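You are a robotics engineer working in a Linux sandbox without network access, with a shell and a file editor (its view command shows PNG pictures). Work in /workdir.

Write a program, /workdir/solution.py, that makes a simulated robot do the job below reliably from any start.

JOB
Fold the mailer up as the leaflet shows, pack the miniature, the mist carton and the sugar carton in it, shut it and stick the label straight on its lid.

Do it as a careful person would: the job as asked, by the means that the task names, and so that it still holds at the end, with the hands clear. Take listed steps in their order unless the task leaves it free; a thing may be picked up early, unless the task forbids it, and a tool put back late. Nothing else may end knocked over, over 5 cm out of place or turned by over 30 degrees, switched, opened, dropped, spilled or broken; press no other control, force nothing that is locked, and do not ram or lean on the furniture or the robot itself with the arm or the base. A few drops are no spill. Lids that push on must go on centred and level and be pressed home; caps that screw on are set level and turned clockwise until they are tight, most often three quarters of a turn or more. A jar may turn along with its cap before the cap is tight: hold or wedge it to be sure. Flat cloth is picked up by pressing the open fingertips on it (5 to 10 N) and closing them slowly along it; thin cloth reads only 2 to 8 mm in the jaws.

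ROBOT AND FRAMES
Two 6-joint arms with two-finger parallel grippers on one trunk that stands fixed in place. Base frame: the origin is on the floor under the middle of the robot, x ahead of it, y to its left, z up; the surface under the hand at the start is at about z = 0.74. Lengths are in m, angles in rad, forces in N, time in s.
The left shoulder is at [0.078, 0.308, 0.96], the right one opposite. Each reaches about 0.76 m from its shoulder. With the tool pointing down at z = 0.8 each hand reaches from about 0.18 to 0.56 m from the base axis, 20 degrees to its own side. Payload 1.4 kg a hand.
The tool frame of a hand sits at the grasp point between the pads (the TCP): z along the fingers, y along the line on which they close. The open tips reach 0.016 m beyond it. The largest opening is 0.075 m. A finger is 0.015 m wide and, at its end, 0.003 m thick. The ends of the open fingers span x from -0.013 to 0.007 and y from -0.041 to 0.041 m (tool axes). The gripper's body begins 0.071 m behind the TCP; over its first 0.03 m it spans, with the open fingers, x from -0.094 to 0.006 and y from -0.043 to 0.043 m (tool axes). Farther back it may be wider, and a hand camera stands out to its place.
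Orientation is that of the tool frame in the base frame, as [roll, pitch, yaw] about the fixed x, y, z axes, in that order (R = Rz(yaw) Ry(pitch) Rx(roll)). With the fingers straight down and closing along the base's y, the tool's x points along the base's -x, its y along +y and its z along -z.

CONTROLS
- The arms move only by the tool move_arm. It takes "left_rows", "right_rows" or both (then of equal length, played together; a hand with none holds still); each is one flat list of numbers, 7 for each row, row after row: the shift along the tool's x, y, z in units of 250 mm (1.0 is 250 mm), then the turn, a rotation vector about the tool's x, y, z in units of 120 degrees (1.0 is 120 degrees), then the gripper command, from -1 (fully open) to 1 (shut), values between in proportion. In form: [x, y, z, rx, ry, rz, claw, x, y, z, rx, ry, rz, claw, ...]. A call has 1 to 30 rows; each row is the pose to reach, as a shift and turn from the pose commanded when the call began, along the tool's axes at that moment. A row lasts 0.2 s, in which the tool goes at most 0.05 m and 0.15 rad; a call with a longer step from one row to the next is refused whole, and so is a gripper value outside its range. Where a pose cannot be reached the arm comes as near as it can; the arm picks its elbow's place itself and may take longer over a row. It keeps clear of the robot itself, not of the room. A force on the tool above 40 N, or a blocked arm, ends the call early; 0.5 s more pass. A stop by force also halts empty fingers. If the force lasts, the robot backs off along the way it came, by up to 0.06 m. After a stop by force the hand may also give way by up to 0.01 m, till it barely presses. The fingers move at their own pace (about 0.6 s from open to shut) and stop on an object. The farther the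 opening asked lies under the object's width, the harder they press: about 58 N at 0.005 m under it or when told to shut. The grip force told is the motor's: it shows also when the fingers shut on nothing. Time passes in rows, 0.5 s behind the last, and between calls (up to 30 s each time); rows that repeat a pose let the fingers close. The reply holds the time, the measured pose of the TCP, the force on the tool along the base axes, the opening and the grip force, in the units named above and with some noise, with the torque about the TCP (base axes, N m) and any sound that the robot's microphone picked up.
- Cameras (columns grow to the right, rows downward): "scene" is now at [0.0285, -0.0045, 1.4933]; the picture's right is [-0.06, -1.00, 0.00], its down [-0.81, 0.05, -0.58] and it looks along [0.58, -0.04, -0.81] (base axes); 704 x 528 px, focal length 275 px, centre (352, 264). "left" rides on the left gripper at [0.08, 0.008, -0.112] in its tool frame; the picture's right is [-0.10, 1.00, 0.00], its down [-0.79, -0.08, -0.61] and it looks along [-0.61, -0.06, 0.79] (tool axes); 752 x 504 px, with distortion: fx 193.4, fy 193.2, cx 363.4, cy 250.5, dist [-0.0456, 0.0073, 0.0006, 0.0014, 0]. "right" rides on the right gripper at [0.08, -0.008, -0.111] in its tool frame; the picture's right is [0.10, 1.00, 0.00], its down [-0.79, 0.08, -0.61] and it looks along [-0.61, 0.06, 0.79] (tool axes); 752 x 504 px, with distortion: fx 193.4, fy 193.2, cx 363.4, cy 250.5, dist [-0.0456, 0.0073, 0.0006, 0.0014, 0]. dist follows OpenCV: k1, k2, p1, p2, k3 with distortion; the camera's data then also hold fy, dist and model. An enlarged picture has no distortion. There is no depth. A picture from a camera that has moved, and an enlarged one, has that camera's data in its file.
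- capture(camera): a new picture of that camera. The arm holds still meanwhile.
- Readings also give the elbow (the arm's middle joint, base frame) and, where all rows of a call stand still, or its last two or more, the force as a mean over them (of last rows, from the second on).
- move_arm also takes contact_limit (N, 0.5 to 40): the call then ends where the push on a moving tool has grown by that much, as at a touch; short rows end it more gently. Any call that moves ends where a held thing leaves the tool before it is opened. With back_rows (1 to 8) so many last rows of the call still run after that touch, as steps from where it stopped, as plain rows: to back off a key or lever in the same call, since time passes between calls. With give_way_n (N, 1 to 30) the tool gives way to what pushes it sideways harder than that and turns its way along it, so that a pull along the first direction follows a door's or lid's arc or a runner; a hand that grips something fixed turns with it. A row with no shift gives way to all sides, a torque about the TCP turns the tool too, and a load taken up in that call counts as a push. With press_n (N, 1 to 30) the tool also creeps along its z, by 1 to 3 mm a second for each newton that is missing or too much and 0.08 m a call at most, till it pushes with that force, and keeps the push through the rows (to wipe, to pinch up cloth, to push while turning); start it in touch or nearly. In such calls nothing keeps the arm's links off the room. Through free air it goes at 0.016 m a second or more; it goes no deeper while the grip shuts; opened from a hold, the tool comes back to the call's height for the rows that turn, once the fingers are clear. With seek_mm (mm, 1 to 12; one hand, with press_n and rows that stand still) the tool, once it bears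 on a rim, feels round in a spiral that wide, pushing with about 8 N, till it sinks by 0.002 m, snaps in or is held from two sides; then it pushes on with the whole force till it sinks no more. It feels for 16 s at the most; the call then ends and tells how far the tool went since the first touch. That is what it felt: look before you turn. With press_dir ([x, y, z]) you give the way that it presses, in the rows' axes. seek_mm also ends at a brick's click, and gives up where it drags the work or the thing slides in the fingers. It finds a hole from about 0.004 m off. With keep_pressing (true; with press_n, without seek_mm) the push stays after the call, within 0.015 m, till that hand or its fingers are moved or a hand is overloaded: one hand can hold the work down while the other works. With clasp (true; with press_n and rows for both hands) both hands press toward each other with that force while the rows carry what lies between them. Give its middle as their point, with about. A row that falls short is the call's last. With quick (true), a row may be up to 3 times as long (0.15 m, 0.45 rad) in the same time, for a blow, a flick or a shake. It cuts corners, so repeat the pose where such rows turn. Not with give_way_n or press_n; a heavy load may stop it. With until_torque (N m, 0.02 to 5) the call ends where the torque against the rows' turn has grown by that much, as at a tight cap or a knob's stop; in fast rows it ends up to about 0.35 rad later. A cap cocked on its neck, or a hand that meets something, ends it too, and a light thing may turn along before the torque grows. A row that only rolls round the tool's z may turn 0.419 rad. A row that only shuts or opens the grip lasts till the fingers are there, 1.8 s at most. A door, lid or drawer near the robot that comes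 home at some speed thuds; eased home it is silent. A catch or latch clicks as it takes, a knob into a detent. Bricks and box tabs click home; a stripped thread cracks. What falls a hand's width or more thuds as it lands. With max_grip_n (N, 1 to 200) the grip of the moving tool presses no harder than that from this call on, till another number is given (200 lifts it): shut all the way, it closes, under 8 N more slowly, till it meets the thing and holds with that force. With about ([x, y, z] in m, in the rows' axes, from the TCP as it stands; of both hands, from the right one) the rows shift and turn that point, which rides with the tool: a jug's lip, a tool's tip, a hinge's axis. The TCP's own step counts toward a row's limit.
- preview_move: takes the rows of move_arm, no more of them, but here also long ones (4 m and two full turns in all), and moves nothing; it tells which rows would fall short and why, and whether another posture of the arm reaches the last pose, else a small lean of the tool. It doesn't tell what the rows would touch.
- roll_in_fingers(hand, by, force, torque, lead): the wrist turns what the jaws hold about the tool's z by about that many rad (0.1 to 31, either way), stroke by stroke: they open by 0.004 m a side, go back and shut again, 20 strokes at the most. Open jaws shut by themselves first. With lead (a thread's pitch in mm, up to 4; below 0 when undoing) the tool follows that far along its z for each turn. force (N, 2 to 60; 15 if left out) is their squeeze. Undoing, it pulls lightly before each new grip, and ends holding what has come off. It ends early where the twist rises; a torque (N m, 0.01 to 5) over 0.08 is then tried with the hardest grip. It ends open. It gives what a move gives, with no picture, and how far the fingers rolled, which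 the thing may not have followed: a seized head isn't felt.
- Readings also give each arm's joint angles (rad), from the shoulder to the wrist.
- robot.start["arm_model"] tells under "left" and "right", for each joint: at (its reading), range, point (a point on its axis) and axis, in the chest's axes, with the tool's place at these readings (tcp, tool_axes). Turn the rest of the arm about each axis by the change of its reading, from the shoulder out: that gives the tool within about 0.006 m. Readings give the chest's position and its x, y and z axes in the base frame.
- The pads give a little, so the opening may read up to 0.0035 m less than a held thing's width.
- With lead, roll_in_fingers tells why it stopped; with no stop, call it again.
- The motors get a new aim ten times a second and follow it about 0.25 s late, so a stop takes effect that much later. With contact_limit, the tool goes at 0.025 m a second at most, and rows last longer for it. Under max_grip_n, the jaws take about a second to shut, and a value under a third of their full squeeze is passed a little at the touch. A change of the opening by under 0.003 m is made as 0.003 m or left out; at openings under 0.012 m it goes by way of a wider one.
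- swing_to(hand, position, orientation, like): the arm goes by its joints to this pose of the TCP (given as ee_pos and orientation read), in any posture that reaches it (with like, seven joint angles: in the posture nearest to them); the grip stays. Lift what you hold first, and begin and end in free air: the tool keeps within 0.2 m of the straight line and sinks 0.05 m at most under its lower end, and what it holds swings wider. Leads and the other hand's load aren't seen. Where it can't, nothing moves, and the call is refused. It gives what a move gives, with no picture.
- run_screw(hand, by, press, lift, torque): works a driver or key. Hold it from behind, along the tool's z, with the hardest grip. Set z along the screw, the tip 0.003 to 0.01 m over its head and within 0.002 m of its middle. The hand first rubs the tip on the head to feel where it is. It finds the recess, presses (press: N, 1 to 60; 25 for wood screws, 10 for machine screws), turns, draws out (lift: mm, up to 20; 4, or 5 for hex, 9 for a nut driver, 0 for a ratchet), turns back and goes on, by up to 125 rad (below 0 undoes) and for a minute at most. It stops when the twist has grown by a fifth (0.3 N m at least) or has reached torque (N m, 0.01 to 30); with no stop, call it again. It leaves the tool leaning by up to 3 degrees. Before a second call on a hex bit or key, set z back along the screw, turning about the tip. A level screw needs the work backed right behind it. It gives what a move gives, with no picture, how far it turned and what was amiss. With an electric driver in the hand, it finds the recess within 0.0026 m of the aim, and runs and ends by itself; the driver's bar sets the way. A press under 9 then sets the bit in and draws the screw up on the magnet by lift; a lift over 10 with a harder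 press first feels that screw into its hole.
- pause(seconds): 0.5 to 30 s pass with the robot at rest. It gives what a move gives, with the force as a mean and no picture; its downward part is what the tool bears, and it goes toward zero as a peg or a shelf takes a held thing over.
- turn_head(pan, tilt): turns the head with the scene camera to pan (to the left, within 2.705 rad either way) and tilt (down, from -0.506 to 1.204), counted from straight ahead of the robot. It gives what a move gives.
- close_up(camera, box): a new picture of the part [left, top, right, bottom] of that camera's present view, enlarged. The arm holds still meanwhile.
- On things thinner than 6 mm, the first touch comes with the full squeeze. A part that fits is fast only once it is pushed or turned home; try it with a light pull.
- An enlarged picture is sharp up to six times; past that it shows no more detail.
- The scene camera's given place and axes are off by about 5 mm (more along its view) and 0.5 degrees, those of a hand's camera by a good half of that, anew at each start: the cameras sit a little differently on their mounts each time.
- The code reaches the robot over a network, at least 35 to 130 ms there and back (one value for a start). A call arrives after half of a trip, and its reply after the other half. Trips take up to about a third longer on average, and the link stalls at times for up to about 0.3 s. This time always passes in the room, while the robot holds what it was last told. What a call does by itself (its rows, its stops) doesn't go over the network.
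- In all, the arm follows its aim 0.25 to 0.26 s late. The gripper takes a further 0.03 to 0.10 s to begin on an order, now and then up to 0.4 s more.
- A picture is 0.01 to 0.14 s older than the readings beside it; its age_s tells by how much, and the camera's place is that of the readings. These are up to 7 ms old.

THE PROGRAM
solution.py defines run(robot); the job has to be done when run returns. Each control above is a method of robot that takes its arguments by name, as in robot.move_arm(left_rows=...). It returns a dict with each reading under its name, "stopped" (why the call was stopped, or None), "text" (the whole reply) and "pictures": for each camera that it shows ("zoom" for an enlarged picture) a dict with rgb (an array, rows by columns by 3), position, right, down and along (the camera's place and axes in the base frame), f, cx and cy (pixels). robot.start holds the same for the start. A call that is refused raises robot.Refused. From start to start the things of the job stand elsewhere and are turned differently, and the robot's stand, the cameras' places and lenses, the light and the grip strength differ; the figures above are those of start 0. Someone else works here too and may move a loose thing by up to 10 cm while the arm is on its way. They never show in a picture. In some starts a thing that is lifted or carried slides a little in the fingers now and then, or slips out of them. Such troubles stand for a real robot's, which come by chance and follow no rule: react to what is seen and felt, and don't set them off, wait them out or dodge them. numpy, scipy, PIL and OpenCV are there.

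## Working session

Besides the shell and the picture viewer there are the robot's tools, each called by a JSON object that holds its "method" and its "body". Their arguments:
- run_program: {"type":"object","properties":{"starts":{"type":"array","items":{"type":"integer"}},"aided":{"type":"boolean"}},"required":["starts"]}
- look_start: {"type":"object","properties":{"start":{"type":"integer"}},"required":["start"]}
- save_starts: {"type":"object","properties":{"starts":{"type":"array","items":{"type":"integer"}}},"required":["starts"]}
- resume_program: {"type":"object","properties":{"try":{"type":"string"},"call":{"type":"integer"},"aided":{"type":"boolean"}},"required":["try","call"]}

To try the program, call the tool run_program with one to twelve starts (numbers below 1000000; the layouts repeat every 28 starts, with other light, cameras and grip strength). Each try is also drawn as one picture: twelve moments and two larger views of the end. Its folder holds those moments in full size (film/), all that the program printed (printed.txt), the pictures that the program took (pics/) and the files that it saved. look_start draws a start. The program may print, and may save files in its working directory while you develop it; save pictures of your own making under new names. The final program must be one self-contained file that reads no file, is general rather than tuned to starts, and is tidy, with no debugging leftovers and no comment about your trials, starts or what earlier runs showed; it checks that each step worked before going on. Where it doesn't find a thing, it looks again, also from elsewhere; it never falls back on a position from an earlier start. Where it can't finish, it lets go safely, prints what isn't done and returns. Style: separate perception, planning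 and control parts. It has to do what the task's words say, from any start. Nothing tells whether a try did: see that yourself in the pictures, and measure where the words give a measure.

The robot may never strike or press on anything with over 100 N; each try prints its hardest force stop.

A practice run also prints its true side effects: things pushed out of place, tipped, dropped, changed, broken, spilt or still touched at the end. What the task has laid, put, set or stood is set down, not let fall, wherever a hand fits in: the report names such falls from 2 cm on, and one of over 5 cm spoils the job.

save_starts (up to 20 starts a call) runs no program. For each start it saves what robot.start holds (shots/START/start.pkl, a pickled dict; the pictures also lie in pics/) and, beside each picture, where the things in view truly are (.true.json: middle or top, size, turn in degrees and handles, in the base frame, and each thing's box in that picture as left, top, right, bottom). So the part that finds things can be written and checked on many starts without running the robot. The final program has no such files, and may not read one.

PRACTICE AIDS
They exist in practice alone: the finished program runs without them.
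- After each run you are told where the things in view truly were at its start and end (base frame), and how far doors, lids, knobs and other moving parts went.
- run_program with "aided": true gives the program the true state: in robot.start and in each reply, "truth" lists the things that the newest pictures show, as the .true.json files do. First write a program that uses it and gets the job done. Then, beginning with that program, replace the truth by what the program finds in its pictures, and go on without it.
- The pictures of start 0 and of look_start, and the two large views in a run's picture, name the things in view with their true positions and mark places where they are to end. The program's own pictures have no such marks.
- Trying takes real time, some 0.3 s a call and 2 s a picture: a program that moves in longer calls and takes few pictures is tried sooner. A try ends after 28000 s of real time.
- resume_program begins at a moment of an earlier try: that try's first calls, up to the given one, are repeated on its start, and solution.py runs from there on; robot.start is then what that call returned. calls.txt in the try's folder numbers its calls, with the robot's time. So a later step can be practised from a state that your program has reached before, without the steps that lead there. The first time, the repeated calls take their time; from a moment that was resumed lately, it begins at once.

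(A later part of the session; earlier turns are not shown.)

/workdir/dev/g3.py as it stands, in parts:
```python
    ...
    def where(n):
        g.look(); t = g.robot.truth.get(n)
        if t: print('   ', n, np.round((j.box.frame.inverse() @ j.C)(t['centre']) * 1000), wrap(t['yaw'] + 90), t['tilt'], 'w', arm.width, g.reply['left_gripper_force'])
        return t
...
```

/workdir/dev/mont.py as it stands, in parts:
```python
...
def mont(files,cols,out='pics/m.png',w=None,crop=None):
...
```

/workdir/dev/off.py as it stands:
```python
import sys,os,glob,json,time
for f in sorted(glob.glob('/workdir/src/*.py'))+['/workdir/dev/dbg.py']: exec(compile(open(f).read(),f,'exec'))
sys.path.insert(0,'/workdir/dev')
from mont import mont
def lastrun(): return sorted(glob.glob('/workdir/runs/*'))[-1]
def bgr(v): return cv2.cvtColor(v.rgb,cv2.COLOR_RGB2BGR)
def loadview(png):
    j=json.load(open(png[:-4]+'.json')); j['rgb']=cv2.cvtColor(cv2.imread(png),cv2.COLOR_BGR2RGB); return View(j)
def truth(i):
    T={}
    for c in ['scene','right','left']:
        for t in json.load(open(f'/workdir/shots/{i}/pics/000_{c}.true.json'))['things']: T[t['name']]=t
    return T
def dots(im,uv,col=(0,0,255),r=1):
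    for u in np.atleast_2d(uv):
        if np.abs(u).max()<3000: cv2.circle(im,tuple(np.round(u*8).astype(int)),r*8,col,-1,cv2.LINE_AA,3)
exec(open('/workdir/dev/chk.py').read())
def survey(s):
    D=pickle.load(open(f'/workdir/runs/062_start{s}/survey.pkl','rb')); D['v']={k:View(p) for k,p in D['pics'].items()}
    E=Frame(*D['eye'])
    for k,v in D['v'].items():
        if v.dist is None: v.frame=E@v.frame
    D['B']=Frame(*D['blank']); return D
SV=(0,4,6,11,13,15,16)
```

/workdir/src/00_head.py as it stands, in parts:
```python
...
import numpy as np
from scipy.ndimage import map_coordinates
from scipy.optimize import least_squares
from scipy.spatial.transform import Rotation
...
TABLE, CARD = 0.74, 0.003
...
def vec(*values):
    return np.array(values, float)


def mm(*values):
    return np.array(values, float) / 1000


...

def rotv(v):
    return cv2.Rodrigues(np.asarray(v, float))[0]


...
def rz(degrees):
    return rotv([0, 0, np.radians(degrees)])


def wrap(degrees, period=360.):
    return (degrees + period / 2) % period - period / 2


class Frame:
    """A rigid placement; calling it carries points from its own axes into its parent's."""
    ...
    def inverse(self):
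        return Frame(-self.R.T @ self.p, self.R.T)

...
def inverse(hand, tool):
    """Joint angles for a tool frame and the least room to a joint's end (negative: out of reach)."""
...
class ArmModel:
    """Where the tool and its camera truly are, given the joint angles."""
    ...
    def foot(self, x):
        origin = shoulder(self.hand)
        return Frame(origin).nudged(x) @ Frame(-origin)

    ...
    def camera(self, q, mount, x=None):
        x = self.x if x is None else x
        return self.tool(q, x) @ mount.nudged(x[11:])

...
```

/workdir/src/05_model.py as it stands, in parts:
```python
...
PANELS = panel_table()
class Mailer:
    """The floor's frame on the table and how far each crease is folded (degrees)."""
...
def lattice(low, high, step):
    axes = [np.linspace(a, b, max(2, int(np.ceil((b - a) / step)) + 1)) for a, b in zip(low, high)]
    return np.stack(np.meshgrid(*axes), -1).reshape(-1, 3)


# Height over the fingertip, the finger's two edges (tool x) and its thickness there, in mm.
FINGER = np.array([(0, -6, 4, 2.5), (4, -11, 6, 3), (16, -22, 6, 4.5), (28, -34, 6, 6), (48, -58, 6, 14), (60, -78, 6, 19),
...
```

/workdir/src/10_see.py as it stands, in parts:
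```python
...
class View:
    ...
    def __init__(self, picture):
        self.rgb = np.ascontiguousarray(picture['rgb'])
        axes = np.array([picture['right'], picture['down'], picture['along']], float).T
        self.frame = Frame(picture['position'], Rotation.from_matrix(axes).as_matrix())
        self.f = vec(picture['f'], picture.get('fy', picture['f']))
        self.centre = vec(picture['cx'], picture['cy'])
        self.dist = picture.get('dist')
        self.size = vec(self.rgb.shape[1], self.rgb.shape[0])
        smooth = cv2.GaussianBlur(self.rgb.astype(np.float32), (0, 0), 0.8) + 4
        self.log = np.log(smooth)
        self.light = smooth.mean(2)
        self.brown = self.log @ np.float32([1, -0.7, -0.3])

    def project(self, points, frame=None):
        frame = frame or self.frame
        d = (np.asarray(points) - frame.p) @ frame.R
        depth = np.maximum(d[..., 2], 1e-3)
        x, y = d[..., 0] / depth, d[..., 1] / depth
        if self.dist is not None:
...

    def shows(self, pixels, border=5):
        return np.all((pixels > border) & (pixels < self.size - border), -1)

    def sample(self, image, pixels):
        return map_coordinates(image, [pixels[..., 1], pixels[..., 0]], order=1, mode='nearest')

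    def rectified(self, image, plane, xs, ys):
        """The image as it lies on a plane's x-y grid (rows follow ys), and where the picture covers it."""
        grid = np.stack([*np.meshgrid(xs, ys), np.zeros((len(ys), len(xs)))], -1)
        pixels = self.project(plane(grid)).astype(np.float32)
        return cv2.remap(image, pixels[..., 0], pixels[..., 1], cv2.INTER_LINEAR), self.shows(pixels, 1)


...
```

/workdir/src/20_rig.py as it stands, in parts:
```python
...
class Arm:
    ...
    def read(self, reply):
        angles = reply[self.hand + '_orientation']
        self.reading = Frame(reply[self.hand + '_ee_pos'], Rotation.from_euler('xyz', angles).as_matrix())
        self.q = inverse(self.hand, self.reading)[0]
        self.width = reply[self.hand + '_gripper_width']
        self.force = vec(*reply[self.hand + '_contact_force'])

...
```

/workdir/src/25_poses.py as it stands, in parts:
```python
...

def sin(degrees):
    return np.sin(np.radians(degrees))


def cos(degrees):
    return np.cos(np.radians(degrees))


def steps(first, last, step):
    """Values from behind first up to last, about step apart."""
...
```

View /workdir/pics/m.png

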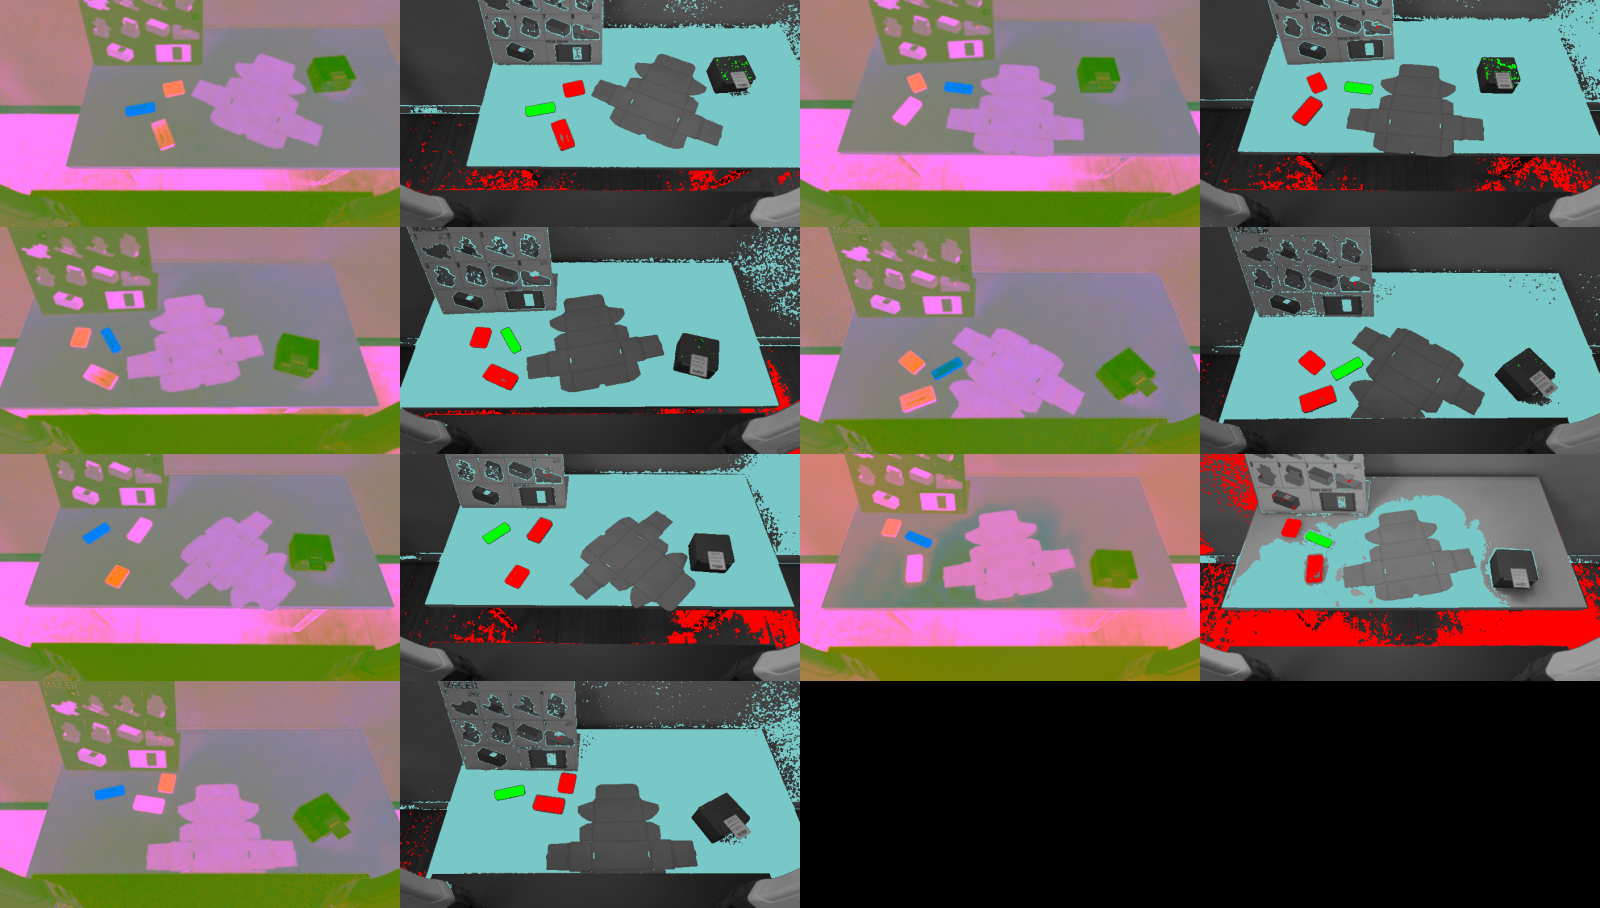

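```bash
cd /workdir && python3 - <<'E'
p='/workdir/src/10_see.py'; s=open(p).read()
s=s.replace("""        self.log = np.log(smooth)
        self.light = smooth.mean(2)
        self.brown = self.log @ np.float32([1, -0.7, -0.3])
""","""        self.log = np.log(smooth)
        self.light, self.glaring = smooth.mean(2), smooth.max(2) > 250
        self.red, self.yellow = self.log[..., 0] - self.log[..., 1], self.log[..., 1] - self.log[..., 2]
        self.brown = self.red + 0.3 * self.yellow

    def balance(self, tint):
        \"\"\"Count the colours from the table's.\"\"\"
        self.red, self.yellow = self.red - tint[0], self.yellow - tint[1]
""")
s=s.replace("""    def shows(self,""","""    def cast(self, pixels, z):
        \"\"\"Where the rays through pixels meet a level plane.\"\"\"
        matrix = vec((self.f[0], 0, self.centre[0]), (0, self.f[1], self.centre[1]), (0, 0, 1))
        rays = cv2.undistortPoints(np.reshape(pixels, (-1, 1, 2)).astype(float), matrix, np.array(self.dist or [0.] * 5))
        rays = np.c_[rays[:, 0], np.ones(len(rays))] @ self.frame.R.T
        return self.frame.p + rays * (z - self.frame.p[2]) / np.minimum(rays[:, 2:], -0.05)

    def covered(self, *shapes):
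        \"\"\"Which pixels the hulls of these sets of points cover.\"\"\"
        image = np.zeros(self.light.shape, np.uint8)
        for points in shapes:
            cv2.fillConvexPoly(image, cv2.convexHull(np.int32(np.clip(self.project(points), -4e3, 4e3) * 16)), 1, shift=4)
        return image > 0

    def shows(self,""")
open(p,'w').write(s)
E
cat > src/12_things.py <<'E'


def table_tint(view):
    """The colour that most of the table has in this picture."""
    pixels = view.project(lattice((0.3, -0.5, TABLE), (0.7, 0.5, TABLE), 0.008))
    column, row = pixels[view.shows(pixels)].astype(int).T
    red, yellow, light = (image[row, column] for image in (view.red, view.yellow, view.light))
    usable = (light > 70) & ~view.glaring[row, column] & (yellow > 0.05)
    colours = np.c_[red, yellow][usable][::4]
    near = np.abs(colours[:, None] - colours).max(2) < 0.025
    crowded = near.sum(1) > 0.3 * near.sum(1).max()
    least_brown = colours.sum(1) < colours[crowded].sum(1).min() + 0.11
    return np.median(colours[crowded & least_brown], 0)


def colour_mask(view, name):
    if name == 'label':
        return (view.yellow < -0.06) & (view.light > 95) & (view.red < 0.03)
    if name == 'mist carton':
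        return (view.red < -0.15) & (view.yellow > -0.08) & (view.light > 35)
    reddish = (view.red - np.minimum(view.yellow, 0.22) > 0.09) & (view.red > 0.12) & (view.light > 25)
    blue = np.exp(-0.16 - view.yellow)
    hue = (1 - blue) / np.maximum(np.exp(0.07 + view.red) - blue, 1e-3)
    return reddish & ((hue < 0.2) == (name == 'sugar carton'))


def fit_block(view, outline, size, base):
    """The block of that size, standing at that height, whose outline in the picture is most like this one."""
    outline = np.float32(outline)
    area = cv2.contourArea(outline)

    def mismatch(x):
        hull = cv2.convexHull(np.float32(view.project(Block(Frame([*x[:2] / 1000, base], rz(x[2])), size).corners)))
        common = cv2.intersectConvexConvex(hull, outline)[0]
        return 1 - common / (area + cv2.contourArea(hull) - common)

    middle, sides, turn = cv2.minAreaRect(np.float32(1000 * view.cast(outline, base + size[2] / 2)[:, :2]))
    start = vec(*middle, turn + 90 * (sides[0] < sides[1]) - 90 * (size[0] < size[1]))
    fit = minimize(mismatch, start, method='Nelder-Mead',
                   options={'initial_simplex': start + np.r_[np.zeros((1, 3)), 4 * np.eye(3)], 'xatol': 0.1, 'fatol': 1e-3})
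    return 1 - fit.fun, Block(Frame([*fit.x[:2] / 1000, base], rz(fit.x[2])), size)


def find_block(view, name, sizes, base, allowed):
    """The best match for a thing, resting in one of these ways, among the patches of its colour; or None."""
    mask = colour_mask(view, name).astype(np.uint8)
    mask = cv2.morphologyEx(cv2.morphologyEx(mask, cv2.MORPH_OPEN, np.ones((3, 3))), cv2.MORPH_CLOSE, np.ones((5, 5)))
    best = (0.72, None)
    for contour in cv2.findContours(mask, cv2.RETR_EXTERNAL, cv2.CHAIN_APPROX_SIMPLE)[0]:
        outline = cv2.convexHull(contour)[:, 0]
        ground = view.cast(outline, base)
        if 0.4 < cv2.contourArea(np.float32(ground[:, :2])) / (sizes[0][0] * sizes[0][1]) < 4 and allowed(ground.mean(0)):
            for k, size in enumerate(sizes):
                match, block = fit_block(view, outline, size, base)
                best = max(best, (match - 0.05 * (k > 0), block), key=lambda pair: pair[0])
    return best[1]


def find_carton(view, name, allowed):
    length, width, height = CARTONS[name]
    return find_block(view, name, [(length, width, height), (length, height, width), (width, height, length)], TABLE, allowed)


def find_label(view):
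    """The label's frame on its feeder, y toward the end that lies on it; or None."""
    def light(points):
        return np.median(view.sample(view.light, view.project(points)))

    def on_dark(middle):
        return min(light(middle + mm(45 * cos(a), 45 * sin(a), 0)[None]) for a in range(0, 360, 45)) < 0.55 * light(middle[None])

    block = find_block(view, 'label', [LABEL], TABLE + FEEDER[2], on_dark)
    if block is None:
        return None
    top = lattice(mm(-45, 45, 0), mm(45, 100, 0), 0.01)
    frame = min((block.frame, block.frame @ Frame(R=rz(180))), key=lambda f: light(f(top)))
    return frame if light(frame(top)) < 0.6 * light(frame.p[None]) else None


def find_table(view, blank, feeder):
    """How far the bare table reaches round the blank."""
    bare = (view.light > 60) & (view.yellow < 0.06) & (view.red < 0.04)
    bare &= np.where(view.glaring, view.yellow > -0.1, (view.yellow > -0.06) & (view.red > -0.04))
    on_it = view.covered(feeder.corners, *(Mailer(blank).outline(name) for name in PANELS))
    bare |= cv2.dilate(on_it.astype(np.uint8), np.ones((9, 9))) > 0
    xs = np.arange(0.1, 1.0, 0.005)
    bare, seen = view.rectified(bare.astype(np.uint8), Frame([0, 0, TABLE]), xs, Table.ACROSS)
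    patches = cv2.connectedComponents(cv2.morphologyEx(bare & seen, cv2.MORPH_OPEN, np.ones((3, 3))))[1]
    top = binary_fill_holes(patches == patches[np.searchsorted(Table.ACROSS, blank.p[1]), np.searchsorted(xs, blank.p[0])])
    columns = top[:, xs < 0.5].sum(1) > 15
    front = np.median(xs[top[columns].argmax(1)])
    behind = xs > 0.45
    far = grey_closing(xs[behind][np.argmin(np.c_[top[:, behind][:, :-1], np.zeros(len(top))], 1)], 25)
    return Table(front, Table.ACROSS[columns].max(), far, feeder)
E
python3 - <<'E'
p='/workdir/src/00_head.py'; s=open(p).read()
s=s.replace("from scipy.ndimage import map_coordinates","from scipy.ndimage import binary_fill_holes, grey_closing, grey_erosion, map_coordinates").replace("import least_squares","import least_squares, minimize")
s=s.replace("def rotv(v):","""def sin(degrees):
    return np.sin(np.radians(degrees))


def cos(degrees):
    return np.cos(np.radians(degrees))


def rotv(v):""")
open(p,'w').write(s)
p='/workdir/src/25_poses.py'; s=open(p).read()
s=s.replace("""def sin(degrees):
    return np.sin(np.radians(degrees))


def cos(degrees):
    return np.cos(np.radians(degrees))


""","")
open(p,'w').write(s)
p='/workdir/src/05_model.py'; s=open(p).read()
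s=s.replace("# Height over the fingertip,",'''CARTONS = {'miniature': mm(98, 48, 20), 'mist carton': mm(98, 30, 17), 'sugar carton': mm(70, 50, 16)}
LABEL, FEEDER = mm(48, 66, 0), mm(120, 118, 75)


class Block:
    """A box that stands level; its frame lies in the middle of its foot."""

    def __init__(self, frame, size):
        self.frame, self.size = frame, np.array(size, float)

    @property
    def corners(self):
        return self.frame(lattice((-0.5, -0.5, 0), (0.5, 0.5, 1), 1) * self.size)

    def distance(self, points):
        """How far points are from it; negative inside."""
        beyond = np.abs(self.frame.inverse()(points) - self.size * (0, 0, 0.5)) - self.size / 2
        beyond[..., 2] = points[..., 2] - self.frame.p[2] - self.size[2]
        return np.linalg.norm(np.maximum(beyond, 0), axis=-1) + np.minimum(beyond.max(-1), 0)


def feeder_under(label):
    return Block(label @ Frame(vec(0, 0.05, -FEEDER[2])), FEEDER)


class Table:
    """The table's front and left edges, and what stands on it: the feeder, and the leaflet or the wall behind."""

    ACROSS = np.arange(-0.75, 0.75, 0.005)

    def __init__(self, front, left, far, feeder):
        self.front, self.left, self.far, self.feeder = front, left, far, feeder

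    def bears(self, points, margin=0.):
        x, y = points[..., 0], points[..., 1]
        return (x > self.front + margin) & (y < self.left - margin) & (x < np.interp(y, self.ACROSS, self.far) - margin)

    def clearance(self, points):
        """How far points are from what stands on the table."""
        slope = grey_erosion(self.far, structure=-np.abs(np.arange(-0.1, 0.101, 0.005)) * 3)
        behind = np.interp(points[..., 1], self.ACROSS, slope) + 0.15 * (points[..., 2] - TABLE) - points[..., 0]
        return np.minimum(behind, self.feeder.distance(points))


# Height over the fingertip,''')
open(p,'w').write(s)
E
cat > /tmp/g.py <<'E'
exec(open('/workdir/dev/off.py').read())
ims=[]
for s in SV:
    D=survey(s); V=D['v']; T=D['T']; t0=time.time(); tint=table_tint(V['table'])
    for k,v in V.items():
        if v.dist is None: v.balance(tint)
    lab=find_label(V['table']); lab2=find_label(V['label']); tb=find_table(V['table'],D['B'],feeder_under(lab2))
    def err(F,n,per=180): return '   none   ' if F is None else '%3.0f,%3.0f,%3.0f'%(*(1000*(F.p[:2]-T[n]['centre'][:2])),wrap(F.yaw-T[n]['yaw'],per))
    def hv(n,h):
        v=V['h'+n]; m=ArmModel(h); m.x=D['x'][h]; q,p,R=D['S']['h'+n]; v.frame=m.camera(q,Frame(p,R)); v.balance(table_tint(v)); return v
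    out=f"{s:2d} {tint.round(2)} fr {tb.front:.3f} l {tb.left:.2f} B {err(D['B'],'mailer',360)} lab {err(lab,'label',360)} {err(lab2,'label',360)} {err(find_label(hv('label','right')),'label',360)}\n     "
    for n in CARTONS:
        bs=[find_carton(v,n,tb.bears) for v in [V['table'],V[n]]+([hv(n,'left')] if 'h'+n in V else [])]
        out+=' | '+' '.join(err(b and b.frame,n)+('' if b is None or b.size[2]<0.021 else '!') for b in bs)
    print(out,'%.1fs'%(time.time()-t0))
    im=bgr(V['table']); dots(im,V['table'].project(np.c_[tb.far,Table.ACROSS,0*tb.far+TABLE])); dots(im,V['table'].project(np.c_[0*tb.far+tb.front,Table.ACROSS,0*tb.far+TABLE]),(255,0,0)); dots(im,V['table'].project(lattice((0.2,tb.left,TABLE),(0.6,tb.left,TABLE),0.01)),(0,255,0)); ims.append(im[60:460])
mont(ims,4,w=400)
E
python3 /tmp/g.py
```

```text
Traceback (most recent call last):
  File "/tmp/g.py", line 11, in <module>
    out=f"{s:2d} {tint.round(2)} fr {tb.front:.3f} l {tb.left:.2f} B {err(D['B'],'mailer',360)} lab {err(lab,'label',360)} {err(lab2,'label',360)} {err(find_label(hv('label','right')),'label',360)}\n     "
                                                                                                                                                        ~~~~~~~~~~^^^^^^^^^^^^^^^^^^^^^
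  File "/workdir/src/12_things.py", line 72, in find_label
    block = find_block(view, 'label', [LABEL], TABLE + FEEDER[2], on_dark)
  File "/workdir/src/12_things.py", line 51, in find_block
    ground = view.cast(outline, base)
  File "/workdir/src/10_see.py", line 43, in cast
    rays = cv2.undistortPoints(np.reshape(pixels, (-1, 1, 2)).astype(float), matrix, np.array(self.dist or [0.] * 5))
                                                                                              ^^^^^^^^^^^^^^^^^^^^^
ValueError: The truth value of an array with more than one element is ambiguous. Use a.any() or a.all()
```

View /workdir/pics/m.png

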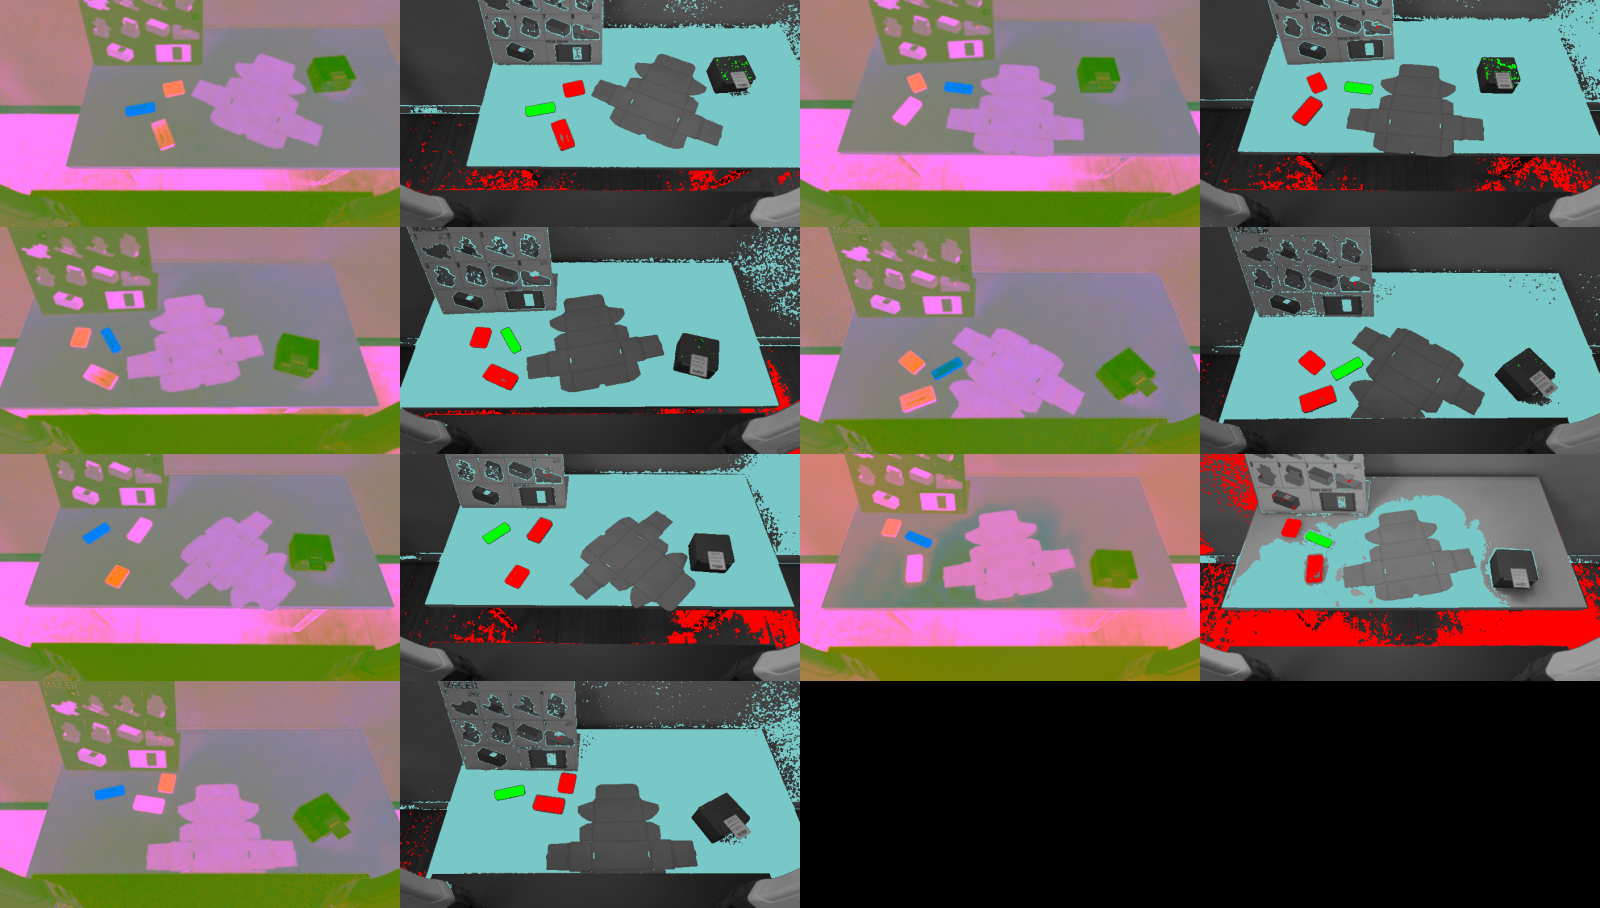

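```bash
cd /workdir && wc -l src/* dev/*
```

```text
   197 src/00_head.py
   124 src/05_model.py
   145 src/10_see.py
    94 src/12_things.py
   227 src/20_rig.py
   144 src/25_poses.py
    56 src/28_hand.py
    43 src/30_job.py
    15 src/35_slide.py
   183 src/40_fold.py
    83 dev/base.py
    49 dev/chk.py
    14 dev/close1.py
   162 dev/dbg.py
    22 dev/e1.py
    21 dev/e10.py
    16 dev/e11.py
    24 dev/e12.py
    29 dev/e13.py
    21 dev/e14.py
    34 dev/e2.py
    21 dev/e3.py
    17 dev/e4.py
    32 dev/e5.py
    25 dev/e6.py
    20 dev/e7.py
    38 dev/e8.py
    36 dev/e9.py
     8 dev/f1.py
    14 dev/f2.py
     5 dev/f3.py
     5 dev/f4.py
    10 dev/f5.py
    14 dev/f6.py
    18 dev/f7.py
    24 dev/g1.py
    21 dev/g2.py
    27 dev/g3.py
    23 dev/g4.py
    41 dev/g5.py
     9 dev/geom.py
    42 dev/kin.py
     5 dev/mk.sh
    17 dev/mont.py
    24 dev/off.py
     8 dev/p13.py
     2 dev/show.sh
     2 dev/spheres.pkl
  2211 total
```

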